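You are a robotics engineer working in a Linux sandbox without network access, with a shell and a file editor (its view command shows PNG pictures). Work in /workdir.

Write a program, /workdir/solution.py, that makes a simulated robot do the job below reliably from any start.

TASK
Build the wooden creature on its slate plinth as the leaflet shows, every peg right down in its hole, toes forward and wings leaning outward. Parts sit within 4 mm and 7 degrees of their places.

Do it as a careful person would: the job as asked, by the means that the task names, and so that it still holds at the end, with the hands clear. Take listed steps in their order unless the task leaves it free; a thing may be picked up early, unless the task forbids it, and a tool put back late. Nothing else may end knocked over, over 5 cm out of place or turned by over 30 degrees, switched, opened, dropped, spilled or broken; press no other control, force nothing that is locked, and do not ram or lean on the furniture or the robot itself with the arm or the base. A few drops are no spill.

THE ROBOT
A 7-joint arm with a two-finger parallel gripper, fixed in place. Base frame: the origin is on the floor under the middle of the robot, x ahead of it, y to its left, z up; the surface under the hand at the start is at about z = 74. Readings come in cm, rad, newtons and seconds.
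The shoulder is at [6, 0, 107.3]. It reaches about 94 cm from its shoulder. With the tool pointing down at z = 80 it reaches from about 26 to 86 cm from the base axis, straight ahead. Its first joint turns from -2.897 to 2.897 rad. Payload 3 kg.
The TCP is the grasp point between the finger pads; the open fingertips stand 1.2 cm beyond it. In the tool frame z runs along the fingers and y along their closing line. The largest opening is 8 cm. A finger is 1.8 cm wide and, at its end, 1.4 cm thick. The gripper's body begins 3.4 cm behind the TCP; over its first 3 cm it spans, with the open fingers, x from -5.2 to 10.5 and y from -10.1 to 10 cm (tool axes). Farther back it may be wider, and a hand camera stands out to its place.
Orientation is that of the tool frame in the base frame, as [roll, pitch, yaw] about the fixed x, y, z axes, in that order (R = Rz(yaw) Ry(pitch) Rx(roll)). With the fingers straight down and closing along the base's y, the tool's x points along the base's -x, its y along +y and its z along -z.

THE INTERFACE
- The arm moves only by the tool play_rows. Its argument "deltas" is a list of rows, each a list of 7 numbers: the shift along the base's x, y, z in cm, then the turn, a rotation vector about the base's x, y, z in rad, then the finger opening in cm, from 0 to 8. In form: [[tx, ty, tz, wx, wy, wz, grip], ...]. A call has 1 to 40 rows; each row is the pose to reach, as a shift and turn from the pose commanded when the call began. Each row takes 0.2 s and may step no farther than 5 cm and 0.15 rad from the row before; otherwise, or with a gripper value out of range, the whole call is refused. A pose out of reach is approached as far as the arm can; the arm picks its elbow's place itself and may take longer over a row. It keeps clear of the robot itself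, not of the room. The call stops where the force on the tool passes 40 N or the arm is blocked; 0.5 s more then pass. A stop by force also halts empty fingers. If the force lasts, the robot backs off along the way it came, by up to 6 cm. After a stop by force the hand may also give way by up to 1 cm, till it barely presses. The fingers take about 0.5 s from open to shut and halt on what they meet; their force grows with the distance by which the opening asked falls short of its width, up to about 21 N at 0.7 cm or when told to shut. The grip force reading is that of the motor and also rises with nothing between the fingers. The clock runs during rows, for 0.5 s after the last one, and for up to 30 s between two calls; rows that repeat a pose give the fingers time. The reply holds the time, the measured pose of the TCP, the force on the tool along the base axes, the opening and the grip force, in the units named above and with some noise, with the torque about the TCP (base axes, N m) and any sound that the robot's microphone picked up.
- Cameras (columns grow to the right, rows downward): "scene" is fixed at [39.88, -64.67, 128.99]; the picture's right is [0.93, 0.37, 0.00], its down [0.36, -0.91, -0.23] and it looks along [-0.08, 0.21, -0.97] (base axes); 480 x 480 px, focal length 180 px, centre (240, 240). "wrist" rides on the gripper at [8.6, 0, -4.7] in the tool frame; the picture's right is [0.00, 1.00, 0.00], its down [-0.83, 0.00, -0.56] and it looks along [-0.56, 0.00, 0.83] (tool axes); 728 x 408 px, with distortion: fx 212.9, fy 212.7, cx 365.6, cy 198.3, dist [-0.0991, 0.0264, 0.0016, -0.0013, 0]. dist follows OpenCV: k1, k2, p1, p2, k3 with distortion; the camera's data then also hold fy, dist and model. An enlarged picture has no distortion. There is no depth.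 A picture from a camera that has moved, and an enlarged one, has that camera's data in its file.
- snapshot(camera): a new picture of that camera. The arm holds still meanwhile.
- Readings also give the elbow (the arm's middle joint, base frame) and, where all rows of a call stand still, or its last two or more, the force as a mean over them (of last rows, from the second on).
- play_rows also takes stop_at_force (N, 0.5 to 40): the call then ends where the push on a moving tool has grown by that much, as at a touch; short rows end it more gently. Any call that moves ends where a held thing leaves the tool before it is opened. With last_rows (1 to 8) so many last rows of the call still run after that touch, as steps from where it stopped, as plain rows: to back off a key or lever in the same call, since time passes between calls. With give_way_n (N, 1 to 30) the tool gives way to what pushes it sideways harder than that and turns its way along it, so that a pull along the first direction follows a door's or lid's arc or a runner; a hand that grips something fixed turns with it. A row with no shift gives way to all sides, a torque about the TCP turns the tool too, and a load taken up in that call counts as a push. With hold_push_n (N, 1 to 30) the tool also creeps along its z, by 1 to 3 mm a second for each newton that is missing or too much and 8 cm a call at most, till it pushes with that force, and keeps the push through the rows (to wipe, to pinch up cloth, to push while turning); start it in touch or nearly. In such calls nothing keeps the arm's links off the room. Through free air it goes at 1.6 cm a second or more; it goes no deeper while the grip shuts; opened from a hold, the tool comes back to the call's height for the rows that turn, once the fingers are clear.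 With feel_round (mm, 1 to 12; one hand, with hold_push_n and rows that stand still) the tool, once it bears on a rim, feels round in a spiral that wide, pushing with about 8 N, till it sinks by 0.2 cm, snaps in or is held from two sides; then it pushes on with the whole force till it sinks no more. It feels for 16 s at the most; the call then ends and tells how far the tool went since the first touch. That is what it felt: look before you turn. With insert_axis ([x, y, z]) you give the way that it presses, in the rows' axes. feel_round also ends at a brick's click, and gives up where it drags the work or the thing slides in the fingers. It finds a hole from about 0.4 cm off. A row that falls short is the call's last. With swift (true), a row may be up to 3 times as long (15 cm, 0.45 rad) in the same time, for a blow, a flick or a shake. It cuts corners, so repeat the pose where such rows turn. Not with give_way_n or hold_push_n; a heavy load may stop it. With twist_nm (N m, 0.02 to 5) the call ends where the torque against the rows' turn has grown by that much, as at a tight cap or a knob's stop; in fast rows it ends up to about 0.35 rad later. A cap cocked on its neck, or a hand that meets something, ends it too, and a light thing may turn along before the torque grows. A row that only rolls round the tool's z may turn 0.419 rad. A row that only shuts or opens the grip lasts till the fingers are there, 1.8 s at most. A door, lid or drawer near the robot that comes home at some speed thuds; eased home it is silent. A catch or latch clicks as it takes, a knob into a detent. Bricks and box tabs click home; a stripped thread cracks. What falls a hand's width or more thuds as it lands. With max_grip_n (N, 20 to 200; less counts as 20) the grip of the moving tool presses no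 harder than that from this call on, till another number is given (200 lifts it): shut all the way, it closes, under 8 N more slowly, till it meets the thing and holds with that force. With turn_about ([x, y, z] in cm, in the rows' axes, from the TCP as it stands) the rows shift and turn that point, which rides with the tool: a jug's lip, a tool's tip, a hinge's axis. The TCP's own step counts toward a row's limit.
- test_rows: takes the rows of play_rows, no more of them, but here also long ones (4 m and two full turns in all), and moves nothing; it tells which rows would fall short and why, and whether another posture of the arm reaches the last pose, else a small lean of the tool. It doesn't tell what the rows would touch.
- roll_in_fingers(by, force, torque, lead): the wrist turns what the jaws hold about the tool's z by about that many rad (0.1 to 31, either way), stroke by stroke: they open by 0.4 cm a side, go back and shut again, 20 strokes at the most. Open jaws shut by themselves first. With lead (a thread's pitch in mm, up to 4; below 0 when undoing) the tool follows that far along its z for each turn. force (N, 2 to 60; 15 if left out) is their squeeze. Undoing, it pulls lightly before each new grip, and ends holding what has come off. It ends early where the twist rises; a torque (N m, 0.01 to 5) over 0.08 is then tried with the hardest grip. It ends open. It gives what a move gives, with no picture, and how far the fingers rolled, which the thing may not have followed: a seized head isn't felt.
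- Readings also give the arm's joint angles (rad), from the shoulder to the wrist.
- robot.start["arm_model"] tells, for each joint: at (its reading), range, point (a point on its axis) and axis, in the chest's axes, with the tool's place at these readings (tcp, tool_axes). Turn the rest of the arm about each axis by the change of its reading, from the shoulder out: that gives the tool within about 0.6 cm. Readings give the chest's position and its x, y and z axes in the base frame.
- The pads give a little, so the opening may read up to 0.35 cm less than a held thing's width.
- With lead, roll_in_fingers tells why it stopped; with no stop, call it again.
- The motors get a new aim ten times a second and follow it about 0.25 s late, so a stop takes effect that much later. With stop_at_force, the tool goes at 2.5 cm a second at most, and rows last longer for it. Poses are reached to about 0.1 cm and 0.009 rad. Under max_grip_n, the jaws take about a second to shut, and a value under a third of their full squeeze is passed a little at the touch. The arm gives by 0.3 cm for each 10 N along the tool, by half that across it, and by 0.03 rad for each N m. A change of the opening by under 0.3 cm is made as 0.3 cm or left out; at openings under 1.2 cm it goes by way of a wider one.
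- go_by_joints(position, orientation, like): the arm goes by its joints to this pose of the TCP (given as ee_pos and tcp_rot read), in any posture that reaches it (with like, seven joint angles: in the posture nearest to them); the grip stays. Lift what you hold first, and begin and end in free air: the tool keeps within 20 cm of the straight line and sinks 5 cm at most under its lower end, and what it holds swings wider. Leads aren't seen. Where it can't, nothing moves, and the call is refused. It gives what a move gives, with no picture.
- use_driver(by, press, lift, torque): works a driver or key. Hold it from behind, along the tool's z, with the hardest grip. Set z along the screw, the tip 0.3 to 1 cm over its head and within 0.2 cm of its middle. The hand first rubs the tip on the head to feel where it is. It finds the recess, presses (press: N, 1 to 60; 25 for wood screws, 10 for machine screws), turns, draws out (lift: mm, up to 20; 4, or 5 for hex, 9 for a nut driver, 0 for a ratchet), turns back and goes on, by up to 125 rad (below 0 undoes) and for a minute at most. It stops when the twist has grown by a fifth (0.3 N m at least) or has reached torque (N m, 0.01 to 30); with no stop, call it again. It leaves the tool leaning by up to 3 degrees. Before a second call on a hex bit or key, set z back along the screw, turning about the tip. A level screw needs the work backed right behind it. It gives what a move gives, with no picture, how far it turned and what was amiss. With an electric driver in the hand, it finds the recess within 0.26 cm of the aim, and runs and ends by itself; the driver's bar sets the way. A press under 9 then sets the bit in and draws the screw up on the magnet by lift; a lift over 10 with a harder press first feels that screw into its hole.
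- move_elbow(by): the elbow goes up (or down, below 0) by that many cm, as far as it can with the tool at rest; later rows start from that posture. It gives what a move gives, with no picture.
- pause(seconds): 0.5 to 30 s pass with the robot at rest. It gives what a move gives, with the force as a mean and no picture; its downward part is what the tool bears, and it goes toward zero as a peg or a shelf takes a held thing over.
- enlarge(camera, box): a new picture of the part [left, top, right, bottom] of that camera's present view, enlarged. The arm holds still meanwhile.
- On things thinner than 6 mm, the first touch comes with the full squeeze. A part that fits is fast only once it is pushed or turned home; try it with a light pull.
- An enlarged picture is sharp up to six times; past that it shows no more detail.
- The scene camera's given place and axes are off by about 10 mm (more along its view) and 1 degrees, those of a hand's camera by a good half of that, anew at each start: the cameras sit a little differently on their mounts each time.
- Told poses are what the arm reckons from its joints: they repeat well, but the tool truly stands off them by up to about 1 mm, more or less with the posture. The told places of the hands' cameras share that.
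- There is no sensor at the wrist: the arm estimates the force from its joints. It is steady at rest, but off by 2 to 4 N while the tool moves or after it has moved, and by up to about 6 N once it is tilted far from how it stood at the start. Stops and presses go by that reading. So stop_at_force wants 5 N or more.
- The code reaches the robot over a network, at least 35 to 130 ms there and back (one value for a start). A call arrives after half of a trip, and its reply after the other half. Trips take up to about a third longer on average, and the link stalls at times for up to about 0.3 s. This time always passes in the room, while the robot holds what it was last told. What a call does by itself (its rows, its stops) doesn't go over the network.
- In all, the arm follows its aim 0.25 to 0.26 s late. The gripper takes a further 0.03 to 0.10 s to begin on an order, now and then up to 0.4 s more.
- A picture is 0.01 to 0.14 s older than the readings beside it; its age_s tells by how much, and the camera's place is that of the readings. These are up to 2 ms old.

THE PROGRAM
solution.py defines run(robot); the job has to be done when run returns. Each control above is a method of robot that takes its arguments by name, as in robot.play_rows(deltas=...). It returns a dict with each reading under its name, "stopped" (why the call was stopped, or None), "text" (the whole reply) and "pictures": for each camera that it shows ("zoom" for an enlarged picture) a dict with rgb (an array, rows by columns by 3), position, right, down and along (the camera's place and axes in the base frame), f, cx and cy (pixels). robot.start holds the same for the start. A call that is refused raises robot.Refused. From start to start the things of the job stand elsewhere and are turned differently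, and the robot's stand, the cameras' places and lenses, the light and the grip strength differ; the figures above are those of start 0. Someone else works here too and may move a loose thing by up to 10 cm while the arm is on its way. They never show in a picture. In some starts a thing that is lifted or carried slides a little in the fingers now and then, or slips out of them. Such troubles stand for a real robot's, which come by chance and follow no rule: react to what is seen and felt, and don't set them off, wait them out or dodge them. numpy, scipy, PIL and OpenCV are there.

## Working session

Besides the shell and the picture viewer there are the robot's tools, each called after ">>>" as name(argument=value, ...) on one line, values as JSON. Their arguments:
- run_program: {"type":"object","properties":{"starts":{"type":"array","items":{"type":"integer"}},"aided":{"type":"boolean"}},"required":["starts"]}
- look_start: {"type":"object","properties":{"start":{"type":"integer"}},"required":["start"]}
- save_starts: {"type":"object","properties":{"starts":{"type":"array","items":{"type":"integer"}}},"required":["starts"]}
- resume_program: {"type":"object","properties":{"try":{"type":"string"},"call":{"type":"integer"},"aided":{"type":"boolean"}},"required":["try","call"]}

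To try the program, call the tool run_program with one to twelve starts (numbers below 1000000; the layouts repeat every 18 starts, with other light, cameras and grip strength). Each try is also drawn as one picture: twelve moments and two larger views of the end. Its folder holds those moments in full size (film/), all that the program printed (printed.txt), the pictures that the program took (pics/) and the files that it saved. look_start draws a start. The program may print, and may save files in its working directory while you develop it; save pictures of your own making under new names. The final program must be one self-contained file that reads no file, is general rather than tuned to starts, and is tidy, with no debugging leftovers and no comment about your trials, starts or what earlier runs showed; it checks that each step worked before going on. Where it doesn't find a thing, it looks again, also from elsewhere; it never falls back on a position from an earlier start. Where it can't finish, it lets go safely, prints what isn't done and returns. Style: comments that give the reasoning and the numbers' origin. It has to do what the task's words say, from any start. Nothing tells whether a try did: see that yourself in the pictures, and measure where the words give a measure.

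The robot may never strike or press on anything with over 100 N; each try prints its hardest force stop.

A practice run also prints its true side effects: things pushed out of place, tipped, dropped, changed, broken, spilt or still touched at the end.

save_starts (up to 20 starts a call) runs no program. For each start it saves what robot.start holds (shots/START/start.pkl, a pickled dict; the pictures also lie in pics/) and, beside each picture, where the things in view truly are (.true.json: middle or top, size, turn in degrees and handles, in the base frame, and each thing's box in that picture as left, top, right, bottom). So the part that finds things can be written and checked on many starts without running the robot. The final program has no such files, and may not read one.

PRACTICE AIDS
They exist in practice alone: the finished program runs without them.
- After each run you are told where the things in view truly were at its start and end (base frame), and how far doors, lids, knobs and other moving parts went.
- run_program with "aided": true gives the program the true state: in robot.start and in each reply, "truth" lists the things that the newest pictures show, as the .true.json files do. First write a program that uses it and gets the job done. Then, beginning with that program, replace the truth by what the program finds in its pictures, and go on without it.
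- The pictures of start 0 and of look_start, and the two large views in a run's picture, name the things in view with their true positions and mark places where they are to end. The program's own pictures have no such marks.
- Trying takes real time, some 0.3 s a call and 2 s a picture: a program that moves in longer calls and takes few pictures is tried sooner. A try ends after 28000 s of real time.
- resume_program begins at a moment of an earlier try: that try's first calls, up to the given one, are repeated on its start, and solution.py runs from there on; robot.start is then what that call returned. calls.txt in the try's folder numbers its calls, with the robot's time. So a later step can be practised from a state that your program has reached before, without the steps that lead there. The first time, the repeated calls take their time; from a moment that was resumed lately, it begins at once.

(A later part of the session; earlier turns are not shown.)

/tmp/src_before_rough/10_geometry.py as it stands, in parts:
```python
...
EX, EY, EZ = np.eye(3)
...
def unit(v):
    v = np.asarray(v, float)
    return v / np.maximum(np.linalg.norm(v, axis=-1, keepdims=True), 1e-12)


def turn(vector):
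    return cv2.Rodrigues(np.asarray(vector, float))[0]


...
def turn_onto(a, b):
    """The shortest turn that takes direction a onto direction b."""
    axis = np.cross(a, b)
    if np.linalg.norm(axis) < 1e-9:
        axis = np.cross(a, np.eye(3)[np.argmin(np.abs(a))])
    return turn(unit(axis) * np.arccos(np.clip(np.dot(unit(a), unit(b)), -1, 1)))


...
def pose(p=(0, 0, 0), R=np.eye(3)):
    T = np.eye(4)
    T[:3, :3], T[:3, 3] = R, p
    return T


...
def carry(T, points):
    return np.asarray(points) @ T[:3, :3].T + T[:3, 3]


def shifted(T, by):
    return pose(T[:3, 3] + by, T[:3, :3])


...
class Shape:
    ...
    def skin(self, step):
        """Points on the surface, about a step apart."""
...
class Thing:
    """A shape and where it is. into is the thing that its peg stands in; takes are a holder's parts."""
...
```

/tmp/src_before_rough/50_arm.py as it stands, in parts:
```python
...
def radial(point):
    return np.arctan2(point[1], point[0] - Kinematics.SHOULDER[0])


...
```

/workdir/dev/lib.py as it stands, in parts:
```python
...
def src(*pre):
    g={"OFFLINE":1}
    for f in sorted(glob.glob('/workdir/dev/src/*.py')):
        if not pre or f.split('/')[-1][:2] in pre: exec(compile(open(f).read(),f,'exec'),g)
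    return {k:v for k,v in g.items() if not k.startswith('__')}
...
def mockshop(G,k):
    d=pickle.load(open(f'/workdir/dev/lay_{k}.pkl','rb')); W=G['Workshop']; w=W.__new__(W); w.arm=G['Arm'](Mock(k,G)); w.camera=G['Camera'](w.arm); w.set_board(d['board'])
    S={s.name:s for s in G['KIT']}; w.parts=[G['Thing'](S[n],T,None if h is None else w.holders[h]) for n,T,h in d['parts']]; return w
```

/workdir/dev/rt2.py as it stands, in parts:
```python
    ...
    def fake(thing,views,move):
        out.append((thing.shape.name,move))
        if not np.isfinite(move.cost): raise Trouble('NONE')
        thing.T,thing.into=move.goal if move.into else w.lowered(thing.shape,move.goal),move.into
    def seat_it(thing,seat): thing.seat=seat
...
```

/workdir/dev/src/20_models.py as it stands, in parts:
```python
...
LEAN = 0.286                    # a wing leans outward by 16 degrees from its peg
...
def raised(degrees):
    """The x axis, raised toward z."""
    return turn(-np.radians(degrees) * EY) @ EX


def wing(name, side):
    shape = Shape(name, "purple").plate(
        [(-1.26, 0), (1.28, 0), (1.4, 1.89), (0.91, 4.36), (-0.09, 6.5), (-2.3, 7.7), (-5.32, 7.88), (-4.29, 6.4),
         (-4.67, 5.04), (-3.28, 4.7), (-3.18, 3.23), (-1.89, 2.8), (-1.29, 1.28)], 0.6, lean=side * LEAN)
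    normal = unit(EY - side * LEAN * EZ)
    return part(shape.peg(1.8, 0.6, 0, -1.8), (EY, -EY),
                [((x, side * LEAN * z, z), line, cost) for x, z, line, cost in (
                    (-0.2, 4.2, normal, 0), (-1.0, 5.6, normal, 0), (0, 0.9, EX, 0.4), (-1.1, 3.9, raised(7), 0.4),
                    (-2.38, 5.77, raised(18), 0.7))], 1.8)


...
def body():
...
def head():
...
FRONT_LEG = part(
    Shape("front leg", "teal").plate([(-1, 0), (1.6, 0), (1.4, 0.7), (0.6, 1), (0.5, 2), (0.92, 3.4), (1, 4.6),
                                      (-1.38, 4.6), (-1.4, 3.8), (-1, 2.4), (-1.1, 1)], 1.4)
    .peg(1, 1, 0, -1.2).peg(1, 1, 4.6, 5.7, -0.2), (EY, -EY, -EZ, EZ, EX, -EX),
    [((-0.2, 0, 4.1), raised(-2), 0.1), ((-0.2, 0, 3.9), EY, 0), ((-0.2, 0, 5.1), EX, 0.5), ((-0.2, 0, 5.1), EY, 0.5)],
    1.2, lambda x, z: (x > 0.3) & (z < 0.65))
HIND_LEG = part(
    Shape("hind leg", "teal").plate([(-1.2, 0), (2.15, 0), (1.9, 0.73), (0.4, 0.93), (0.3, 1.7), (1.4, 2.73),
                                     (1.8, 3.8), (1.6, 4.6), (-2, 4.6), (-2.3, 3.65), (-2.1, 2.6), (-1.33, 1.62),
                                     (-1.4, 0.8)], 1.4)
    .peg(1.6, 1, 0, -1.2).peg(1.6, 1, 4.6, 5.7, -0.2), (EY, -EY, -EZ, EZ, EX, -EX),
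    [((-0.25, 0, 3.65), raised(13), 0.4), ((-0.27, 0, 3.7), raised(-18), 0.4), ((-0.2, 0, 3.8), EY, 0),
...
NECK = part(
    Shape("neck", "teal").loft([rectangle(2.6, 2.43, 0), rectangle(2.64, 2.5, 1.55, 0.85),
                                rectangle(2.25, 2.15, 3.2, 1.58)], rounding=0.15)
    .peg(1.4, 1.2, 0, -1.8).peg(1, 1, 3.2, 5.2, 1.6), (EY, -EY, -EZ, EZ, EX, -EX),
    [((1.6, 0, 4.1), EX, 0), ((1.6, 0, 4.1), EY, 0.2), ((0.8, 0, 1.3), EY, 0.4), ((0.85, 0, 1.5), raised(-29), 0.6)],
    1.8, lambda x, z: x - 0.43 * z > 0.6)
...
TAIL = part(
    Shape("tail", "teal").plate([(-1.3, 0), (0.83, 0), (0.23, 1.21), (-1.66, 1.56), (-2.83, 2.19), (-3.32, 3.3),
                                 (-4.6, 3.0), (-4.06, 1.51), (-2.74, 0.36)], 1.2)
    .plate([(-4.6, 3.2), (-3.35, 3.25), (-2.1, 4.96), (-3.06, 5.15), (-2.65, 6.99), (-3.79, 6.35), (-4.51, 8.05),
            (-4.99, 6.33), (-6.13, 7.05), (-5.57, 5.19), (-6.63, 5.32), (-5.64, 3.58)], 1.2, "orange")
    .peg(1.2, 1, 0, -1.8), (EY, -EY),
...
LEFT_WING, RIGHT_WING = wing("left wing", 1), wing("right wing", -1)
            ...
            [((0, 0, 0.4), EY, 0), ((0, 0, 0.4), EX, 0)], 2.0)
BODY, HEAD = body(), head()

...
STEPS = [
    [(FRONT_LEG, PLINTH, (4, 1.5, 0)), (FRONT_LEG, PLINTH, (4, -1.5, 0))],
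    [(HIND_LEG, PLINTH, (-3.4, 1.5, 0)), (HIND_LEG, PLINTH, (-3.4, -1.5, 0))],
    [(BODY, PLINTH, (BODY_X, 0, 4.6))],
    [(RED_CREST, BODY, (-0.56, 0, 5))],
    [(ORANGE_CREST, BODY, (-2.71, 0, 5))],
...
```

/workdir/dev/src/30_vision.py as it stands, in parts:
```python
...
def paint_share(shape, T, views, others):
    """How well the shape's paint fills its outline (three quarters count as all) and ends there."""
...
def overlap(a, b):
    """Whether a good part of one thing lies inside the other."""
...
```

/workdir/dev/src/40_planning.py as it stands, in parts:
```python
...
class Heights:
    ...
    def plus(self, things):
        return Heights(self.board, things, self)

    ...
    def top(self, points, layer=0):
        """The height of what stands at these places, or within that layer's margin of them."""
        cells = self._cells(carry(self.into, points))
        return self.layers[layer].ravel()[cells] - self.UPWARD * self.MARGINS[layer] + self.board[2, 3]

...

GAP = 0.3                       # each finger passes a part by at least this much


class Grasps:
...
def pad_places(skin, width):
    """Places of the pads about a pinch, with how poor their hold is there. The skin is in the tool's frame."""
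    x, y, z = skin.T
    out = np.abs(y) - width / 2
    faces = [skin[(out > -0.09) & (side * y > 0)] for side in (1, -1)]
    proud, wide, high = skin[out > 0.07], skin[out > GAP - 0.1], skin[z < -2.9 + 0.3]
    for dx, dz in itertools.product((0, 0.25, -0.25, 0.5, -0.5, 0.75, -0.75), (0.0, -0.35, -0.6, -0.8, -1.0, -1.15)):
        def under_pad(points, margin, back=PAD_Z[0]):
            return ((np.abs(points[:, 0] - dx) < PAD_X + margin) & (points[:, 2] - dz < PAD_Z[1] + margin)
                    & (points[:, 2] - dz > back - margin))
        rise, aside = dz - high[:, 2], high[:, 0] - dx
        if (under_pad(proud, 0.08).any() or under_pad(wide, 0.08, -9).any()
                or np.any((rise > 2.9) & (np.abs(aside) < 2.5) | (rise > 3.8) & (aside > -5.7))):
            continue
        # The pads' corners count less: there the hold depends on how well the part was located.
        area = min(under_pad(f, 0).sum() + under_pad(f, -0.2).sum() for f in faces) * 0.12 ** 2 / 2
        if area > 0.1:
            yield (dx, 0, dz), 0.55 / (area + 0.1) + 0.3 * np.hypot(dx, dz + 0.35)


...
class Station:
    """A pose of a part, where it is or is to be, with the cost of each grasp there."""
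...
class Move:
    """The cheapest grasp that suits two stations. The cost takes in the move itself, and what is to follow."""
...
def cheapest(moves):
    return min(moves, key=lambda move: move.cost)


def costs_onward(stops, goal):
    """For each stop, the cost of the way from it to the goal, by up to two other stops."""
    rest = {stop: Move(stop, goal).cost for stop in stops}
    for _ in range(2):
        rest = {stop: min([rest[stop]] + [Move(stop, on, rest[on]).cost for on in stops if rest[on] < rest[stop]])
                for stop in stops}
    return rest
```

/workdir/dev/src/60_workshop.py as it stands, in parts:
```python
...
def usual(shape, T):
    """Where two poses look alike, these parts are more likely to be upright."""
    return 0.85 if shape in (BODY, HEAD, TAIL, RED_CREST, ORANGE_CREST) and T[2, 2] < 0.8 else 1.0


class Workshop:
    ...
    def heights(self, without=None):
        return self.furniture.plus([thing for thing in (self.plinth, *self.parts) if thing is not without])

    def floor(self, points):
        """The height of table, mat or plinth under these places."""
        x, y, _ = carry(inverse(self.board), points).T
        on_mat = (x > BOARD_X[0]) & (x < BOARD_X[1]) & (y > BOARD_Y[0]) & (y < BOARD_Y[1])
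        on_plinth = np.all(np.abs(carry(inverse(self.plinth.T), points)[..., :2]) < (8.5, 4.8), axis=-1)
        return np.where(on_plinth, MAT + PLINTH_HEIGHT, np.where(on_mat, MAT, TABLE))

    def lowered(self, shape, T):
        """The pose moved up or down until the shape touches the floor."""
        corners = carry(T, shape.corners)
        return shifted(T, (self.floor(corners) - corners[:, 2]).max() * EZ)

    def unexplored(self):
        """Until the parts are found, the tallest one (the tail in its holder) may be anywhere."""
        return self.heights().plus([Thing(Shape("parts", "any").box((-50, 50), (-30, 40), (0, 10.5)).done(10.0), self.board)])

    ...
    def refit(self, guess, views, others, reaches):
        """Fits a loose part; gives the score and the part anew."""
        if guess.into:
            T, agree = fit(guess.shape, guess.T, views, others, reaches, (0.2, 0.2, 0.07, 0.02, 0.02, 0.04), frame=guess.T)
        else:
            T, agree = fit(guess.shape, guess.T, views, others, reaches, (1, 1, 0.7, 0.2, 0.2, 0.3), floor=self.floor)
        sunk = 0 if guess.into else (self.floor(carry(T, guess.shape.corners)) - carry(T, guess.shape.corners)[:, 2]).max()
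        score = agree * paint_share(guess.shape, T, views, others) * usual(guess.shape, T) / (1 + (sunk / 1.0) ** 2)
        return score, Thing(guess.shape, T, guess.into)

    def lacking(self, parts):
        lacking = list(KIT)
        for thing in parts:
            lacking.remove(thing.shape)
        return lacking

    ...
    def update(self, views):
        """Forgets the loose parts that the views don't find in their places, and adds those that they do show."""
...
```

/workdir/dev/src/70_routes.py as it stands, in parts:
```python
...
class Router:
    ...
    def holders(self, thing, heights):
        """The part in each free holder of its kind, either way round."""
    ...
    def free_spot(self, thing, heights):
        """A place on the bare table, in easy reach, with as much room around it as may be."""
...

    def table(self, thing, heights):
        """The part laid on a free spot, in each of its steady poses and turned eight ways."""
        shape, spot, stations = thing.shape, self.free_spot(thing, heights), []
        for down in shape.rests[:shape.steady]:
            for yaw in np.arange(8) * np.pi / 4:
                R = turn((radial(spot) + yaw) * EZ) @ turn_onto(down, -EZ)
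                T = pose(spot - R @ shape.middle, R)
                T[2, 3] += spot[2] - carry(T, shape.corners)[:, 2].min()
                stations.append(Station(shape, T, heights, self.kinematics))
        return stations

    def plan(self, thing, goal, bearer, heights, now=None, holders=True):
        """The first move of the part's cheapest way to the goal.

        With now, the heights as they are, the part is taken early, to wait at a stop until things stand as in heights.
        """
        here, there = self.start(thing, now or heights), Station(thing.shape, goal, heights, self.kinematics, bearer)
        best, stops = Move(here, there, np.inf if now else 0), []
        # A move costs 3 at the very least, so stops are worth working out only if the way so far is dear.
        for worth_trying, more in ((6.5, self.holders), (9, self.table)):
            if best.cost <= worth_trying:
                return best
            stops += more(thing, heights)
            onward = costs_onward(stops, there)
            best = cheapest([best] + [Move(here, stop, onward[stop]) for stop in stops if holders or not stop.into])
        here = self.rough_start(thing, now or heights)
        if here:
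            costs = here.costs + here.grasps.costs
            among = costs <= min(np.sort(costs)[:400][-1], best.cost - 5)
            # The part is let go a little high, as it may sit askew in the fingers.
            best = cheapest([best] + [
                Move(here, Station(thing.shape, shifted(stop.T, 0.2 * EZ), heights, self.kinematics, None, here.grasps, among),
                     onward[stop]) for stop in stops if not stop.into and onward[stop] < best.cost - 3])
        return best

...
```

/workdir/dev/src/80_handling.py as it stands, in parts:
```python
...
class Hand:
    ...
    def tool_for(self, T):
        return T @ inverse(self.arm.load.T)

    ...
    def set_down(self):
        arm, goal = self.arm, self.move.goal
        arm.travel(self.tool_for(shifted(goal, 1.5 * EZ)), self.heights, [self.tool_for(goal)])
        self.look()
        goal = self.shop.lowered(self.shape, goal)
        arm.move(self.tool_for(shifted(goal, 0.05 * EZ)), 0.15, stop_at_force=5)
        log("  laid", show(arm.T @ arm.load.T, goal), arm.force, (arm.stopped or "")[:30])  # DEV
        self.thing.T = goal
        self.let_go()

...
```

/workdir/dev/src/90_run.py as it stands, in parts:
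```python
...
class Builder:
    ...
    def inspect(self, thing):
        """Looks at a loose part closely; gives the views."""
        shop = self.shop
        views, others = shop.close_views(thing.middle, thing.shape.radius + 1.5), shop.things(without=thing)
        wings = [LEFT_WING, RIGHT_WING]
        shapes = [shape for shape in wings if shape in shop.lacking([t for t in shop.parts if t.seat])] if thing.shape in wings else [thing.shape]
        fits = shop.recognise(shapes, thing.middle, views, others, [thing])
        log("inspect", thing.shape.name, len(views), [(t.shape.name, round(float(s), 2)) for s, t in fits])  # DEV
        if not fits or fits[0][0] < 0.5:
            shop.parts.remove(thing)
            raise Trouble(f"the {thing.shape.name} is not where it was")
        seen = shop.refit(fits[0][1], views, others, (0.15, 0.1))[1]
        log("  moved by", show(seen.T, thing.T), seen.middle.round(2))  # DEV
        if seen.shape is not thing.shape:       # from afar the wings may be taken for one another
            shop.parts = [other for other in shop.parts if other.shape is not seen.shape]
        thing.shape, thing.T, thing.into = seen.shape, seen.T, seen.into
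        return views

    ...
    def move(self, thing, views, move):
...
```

```bash
cd /workdir/dev && python - <<'E'
p='src/20_models.py'; s=open(p).read()
s=s.replace("(-1.1, 3.9, raised(7), 0.4),\n                    (-2.38, 5.77, raised(18), 0.7))], 1.8)","(-1.1, 3.9, raised(7), 0.4))], 1.8)")
s=s.replace("BODY, HEAD = body(), head()","BODY, HEAD, WINGS = body(), head(), (LEFT_WING, RIGHT_WING)")
open(p,'w').write(s)
p='src/40_planning.py'; s=open(p).read()
s=s.replace("        if area > 0.1:\n","        if area > 0.15:\n")
open(p,'w').write(s)
p='src/70_routes.py'; s=open(p).read()
old=s[s.index("    def table(self, thing"):s.index("    def plan(self")]
new='''    def laid(self, shape, down, spot, height, heights):
        """The part with its centre of mass so high over a spot, turned each of the eight ways that there is room for."""
        turns = [turn((radial(spot) + yaw) * EZ) @ turn_onto(down, -EZ) for yaw in np.arange(8) * np.pi / 4]
        poses = [pose(spot + height * EZ - R @ shape.centre_of_mass, R) for R in turns]
        room = heights.room([shifted(T, 0.45 * EZ) for T in poses], shape.skin(0.4))
        return [Station(shape, T, heights, self.kinematics) for T, kept in zip(poses, room) if kept >= 0.5]

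    def table(self, thing, heights):
        """The part on a free spot in each of its steady poses, and a wing also on top of the empty holders.

        Up there the fingers get far enough down its thin edges to lean over, as they must to stand it up.
        """
        shape, spot, stations = thing.shape, self.free_spot(thing, heights), []
        downs = shape.rests[:shape.steady]
        if shape in WINGS:      # it can't be turned over
            downs = [min(downs, key=lambda down: thing.T[2, :3] @ down)]
            face = unit(EY - (LEAN if shape is LEFT_WING else -LEAN) * EZ) * np.sign(downs[0][1])
            for holder in self.shop.holders:
                if holder.takes[0] in (FRONT_LEG, HIND_LEG, NECK, TAIL):
                    stations += self.laid(shape, face, holder.T[:3, 3], 0.3, heights)
        for down in downs:
            stations += self.laid(shape, down, spot, ((shape.corners - shape.centre_of_mass) @ down).max(), heights)
        return stations

'''
s=s.replace(old,new); open(p,'w').write(s)
p='src/60_workshop.py'; s=open(p).read()
s=s.replace(s[s.index("    def lowered(self"):s.index("    def unexplored")],"")
old=s[s.index("        sunk = 0 if guess.into"):s.index("    def lacking(self")]
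new='''        thing, skin = Thing(guess.shape, T, guess.into), carry(T, guess.shape.skin(0.4))
        score = agree * paint_share(guess.shape, T, views, others) * usual(guess.shape, T)
        if not guess.into:      # it neither sinks into things nor floats above them
            off = max((self.floor(skin) - skin[:, 2]).max(), (skin[:, 2] - np.maximum(self.floor(skin), self.furniture.top(skin))).min(), 0)
            score /= 1 + off ** 2 + any(overlap(thing, holder) for holder in self.holders)
        return score, thing

'''
s=s.replace(old,new); open(p,'w').write(s)
p='src/80_handling.py'; s=open(p).read()
s=s.replace('''        goal = self.shop.lowered(self.shape, goal)
        arm.move(self.tool_for(shifted(goal, 0.05 * EZ)), 0.15, stop_at_force=5)''','''        goal = goal if self.move.firm else shifted(goal, -SPARE * EZ)
        arm.move(self.tool_for(shifted(goal, 0.03 * EZ)), 0.15, stop_at_force=5)''')
open(p,'w').write(s)
p='src/70_routes.py'; s=open(p).read()
s=s.replace("            # The part is let go a little high, as it may sit askew in the fingers.\n","").replace("shifted(stop.T, 0.2 * EZ)","shifted(stop.T, SPARE * EZ)")
open(p,'w').write(s)
p='src/40_planning.py'; s=open(p).read()
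s=s.replace("by at least this much\n","by at least this much\nSPARE = 0.2                     # a part in a rough grasp may have to be let go so much above the table\n")
open(p,'w').write(s)
p='src/90_run.py'; s=open(p).read()
s=s.replace("        wings = [LEFT_WING, RIGHT_WING]\n","").replace("for shape in wings if","for shape in WINGS if").replace("thing.shape in wings else","thing.shape in WINGS else")
open(p,'w').write(s)
E
sed -i 's/move.goal if move.into else w.lowered(thing.shape,move.goal)/move.goal if move.firm else shifted(move.goal,-SPARE*EZ)/' rt2.py
cat > wings.py <<'E'
from lib import *
import time
G=src(); globals().update(G)
for k in sys.argv[1:]:
    w=mockshop(G,int(k)); B=Builder(w); R=B.router; K=R.kinematics
    for step in STEPS[:7]:
        for seat in step:
            t=next(p for p in w.parts if p.shape is seat[0] and not p.seat); t.T,t.seat,t.into=B.goal(seat)[1],seat,None
    w.parts=[p for p in w.parts if 'wing' not in p.shape.name]; print(k,w.board[:3,3].round())
    for i,seat in enumerate(STEPS[7]):
        shape,goal,bearer=B.goal(seat); H=w.heights(); H2=H.plus([Thing(*B.goal(STEPS[7][1-i])[:2])]); there=Station(shape,goal,H2,K,bearer)
        for f in (0,1):
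            t0=time.time(); t=Thing(shape,pose(w.board[:3,3],turn_onto(shape.rests[f],-EZ))); hs=R.holders(t,H2); tb=R.table(t,H2)
            on=costs_onward(hs,there); on[there]=0; m=sorted((cheapest(Move(s,h,c) for h,c in on.items()) for s in tb),key=lambda m:m.cost)
            print('  ',shape.name,'outer' if f==i else 'inner',len(tb),m[0].dev,'|',[round(float(x.cost),1) for x in m[1:6]],round(time.time()-t0),'s',flush=True)
E
export OMP_NUM_THREADS=1 OPENBLAS_NUM_THREADS=1
(timeout 560 python wings.py 0 1 3 5 > /tmp/a.txt 2>&1 & timeout 560 python wings.py 7 8 12 16 > /tmp/b.txt 2>&1; wait); cat /tmp/a.txt /tmp/b.txt | cut -c1-230
```

```text
0 [ 43. -40.  75.]
   left wing outer 48 9.1 p3 w4.2 g1.6 t44/31 c0.6/0.3 holder | [9.1, 9.1, 9.2, 9.2, 9.2] 4 s
   left wing inner 51 8.6 p3 w4.2 g2.3 t61/45 c1.8/1.9 body | [9.0, 10.7, 10.7, 11.2, 12.6] 3 s
   right wing inner 50 5.6 p3 w4.2 g1.7 t53/53 c0.7/0.7 body | [5.8, 5.9, 6.0, 6.4, 6.5] 4 s
   right wing outer 48 9.2 p3 w4.2 g1.6 t37/38 c0.4/0.4 holder | [9.3, 9.3, 9.3, 9.3, 9.3] 4 s
1 [58. 12. 75.]
   left wing outer 53 8.6 p3 w4.2 g1.6 t37/38 c0.4/0.8 holder | [8.7, 8.7, 8.7, 8.7, 8.7] 4 s
   left wing inner 55 7.7 p3 w4.2 g1.3 t16/90 c0.2/3.7 body | [7.7, 7.7, 7.7, 7.7, 7.7] 4 s
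   right wing inner 55 5.6 p3 w4.2 g1.7 t46/60 c0.6/0.8 body | [5.6, 5.7, 5.7, 5.7, 5.7] 4 s
   right wing outer 54 8.3 p3 w4.2 g1.6 t44/31 c0.6/0.3 holder | [8.3, 8.3, 8.4, 8.4, 8.4] 4 s
3 [59.  7. 75.]
   left wing outer 49 8.6 p3 w4.2 g1.6 t37/38 c0.4/0.6 holder | [8.6, 8.6, 8.6, 8.6, 8.7] 4 s
   left wing inner 50 10.8 p3 w4.2 g2.3 t61/45 c2.0/0.6 holder | [10.8, 11.1, 11.1, 11.5, 11.7] 4 s
   right wing inner 51 5.6 p3 w4.2 g1.7 t46/60 c0.6/0.8 body | [5.6, 5.6, 5.7, 5.7, 5.7] 4 s
   right wing outer 49 8.3 p3 w4.2 g1.6 t37/38 c0.4/0.4 holder | [8.3, 8.3, 8.3, 8.3, 8.3] 4 s
5 [59.  2. 75.]
   left wing outer 46 8.9 p3 w4.2 g1.4 t29/45 c0.4/1.0 holder | [8.9, 8.9, 8.9, 9.0, 9.1] 3 s
   left wing inner 46 10.7 p3 w4.2 g2.3 t61/45 c1.8/0.6 holder | [10.9, 11.0, 11.0, 11.6, 11.6] 3 s
   right wing inner 46 5.6 p3 w4.2 g1.7 t46/60 c0.6/0.8 body | [5.6, 5.7, 5.7, 5.7, 5.8] 3 s
   right wing outer 46 8.3 p3 w4.2 g1.6 t44/31 c0.6/0.3 holder | [8.4, 8.4, 8.5, 8.5, 8.5] 3 s
7 [58. -8. 75.]
   left wing outer 55 8.5 p3 w4.2 g1.4 t29/45 c0.4/0.6 holder | [8.5, 8.5, 8.5, 8.5, 8.5] 4 s
   left wing inner 55 6.8 p3 w4.2 g1.7 t53/53 c0.8/1.9 body | [6.9, 6.9, 6.9, 6.9, 7.0] 4 s
   right wing inner 55 5.8 p3 w4.2 g1.7 t53/53 c0.7/0.8 body | [5.8, 5.8, 5.8, 5.9, 5.9] 4 s
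   right wing outer 54 8.4 p3 w4.2 g1.6 t44/31 c0.5/0.3 holder | [8.4, 8.5, 8.5, 8.5, 8.5] 4 s
8 [59. 27. 75.]
   left wing outer 48 8.3 p3 w4.2 g1.6 t44/31 c0.6/0.3 holder | [8.5, 8.5, 8.6, 8.7, 8.8] 4 s
   left wing inner 50 6.3 p3 w4.2 g1.3 t23/83 c0.3/2.2 body | [6.3, 6.3, 6.3, 6.3, 6.4] 4 s
   right wing inner 50 6.1 p3 w4.2 g1.7 t53/53 c1.0/0.8 body | [6.1, 6.1, 6.3, 6.6, 6.7] 4 s
   right wing outer 49 8.2 p3 w4.2 g1.6 t44/31 c0.6/0.3 holder | [8.2, 8.3, 8.5, 8.5, 8.5] 4 s
12 [59. -3. 75.]
   left wing outer 46 8.9 p3 w4.2 g1.6 t37/38 c0.4/0.5 holder | [8.9, 8.9, 8.9, 8.9, 9.0] 3 s
   left wing inner 46 8.5 p3 w4.2 g2.3 t61/45 c1.8/1.9 body | [9.0, 10.7, 11.2, 11.5, inf] 3 s
   right wing inner 46 5.7 p3 w4.2 g1.7 t53/53 c0.7/0.7 body | [5.7, 5.8, 5.9, 6.1, 6.2] 3 s
   right wing outer 45 8.5 p3 w4.2 g1.6 t44/31 c0.6/0.3 holder | [8.6, 8.6, 8.6, 8.6, 8.6] 3 s
16 [ 39. -44.  75.]
   left wing outer 55 8.8 p3 w4.2 g1.6 t44/31 c0.5/0.3 holder | [8.8, 8.8, 8.8, 8.8, 8.9] 4 s
   left wing inner 55 6.9 p3 w4.2 g1.7 t53/53 c0.8/2.0 body | [7.0, 7.0, 7.0, 7.1, 7.3] 4 s
   right wing inner 55 5.8 p3 w4.2 g1.7 t53/53 c0.8/0.8 body | [5.9, 5.9, 6.2, 6.5, 6.6] 4 s
   right wing outer 54 8.7 p3 w4.2 g1.6 t44/31 c0.5/0.3 holder | [8.8, 8.8, 8.8, 8.9, 8.9] 4 s
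```

```bash
cd /workdir; ls dev dev/src; wc -l dev/src/*.py
```

```text
dev:
b1.py
b2.py
base.py
build.sh
c11.py
cal0.py
cal1.py
calls.py
colours.py
fb.py
fit_Hf1.pkl
fit_Hf2.pkl
fit_Hh1.pkl
fit_Hh2.pkl
fit_Hhorn1.pkl
fit_Hhorn2.pkl
fit_Hneck.pkl
fit_Horange.pkl
fit_Hred.pkl
fit_Htail.pkl
fit_Hw1.pkl
fit_Hw2.pkl
fit_body.pkl
fit_fleg.pkl
fit_head.pkl
fit_hleg.pkl
fit_horn.pkl
fit_neck.pkl
fit_neck2.pkl
fit_orange.pkl
fit_red.pkl
fit_ruff.pkl
fit_tail.pkl
fit_wing.pkl
he3.npy
ik1.py
ik2.py
ik3.py
ikdata.pkl
lay_0.pkl
lay_1.pkl
lay_12.pkl
lay_13.pkl
lay_14.pkl
lay_15.pkl
lay_16.pkl
lay_17.pkl
lay_2.pkl
lay_3.pkl
lay_4.pkl
lay_5.pkl
lay_6.pkl
lay_7.pkl
lay_8.pkl
lay_9.pkl
layouts.pkl
lg.sh
lib.py
m1.py
mk.py
mont.py
params0.py
pt1.py
recorder.py
rect.py
resume.py
rt.py
rt2.py
scene0.png
scene1.png
sf2.py
sf3.py
sf4.py
sf5.py
sf6.py
shapefit.py
sheet.py
showcalls.py
src
sv.py
sv2.py
t.png
tight.py
tight2.py
truths.py
truths.txt
truths2.py
why.py
wings.py
wings2.py
wrist0.png
wrist1.png
x_survey.py

dev/src:
10_geometry.py
20_models.py
30_vision.py
40_planning.py
50_arm.py
60_workshop.py
70_routes.py
80_handling.py
90_run.py
   256 dev/src/10_geometry.py
   184 dev/src/20_models.py
   384 dev/src/30_vision.py
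   332 dev/src/40_planning.py
   238 dev/src/50_arm.py
   205 dev/src/60_workshop.py
   149 dev/src/70_routes.py
   174 dev/src/80_handling.py
   164 dev/src/90_run.py
  2086 total
```

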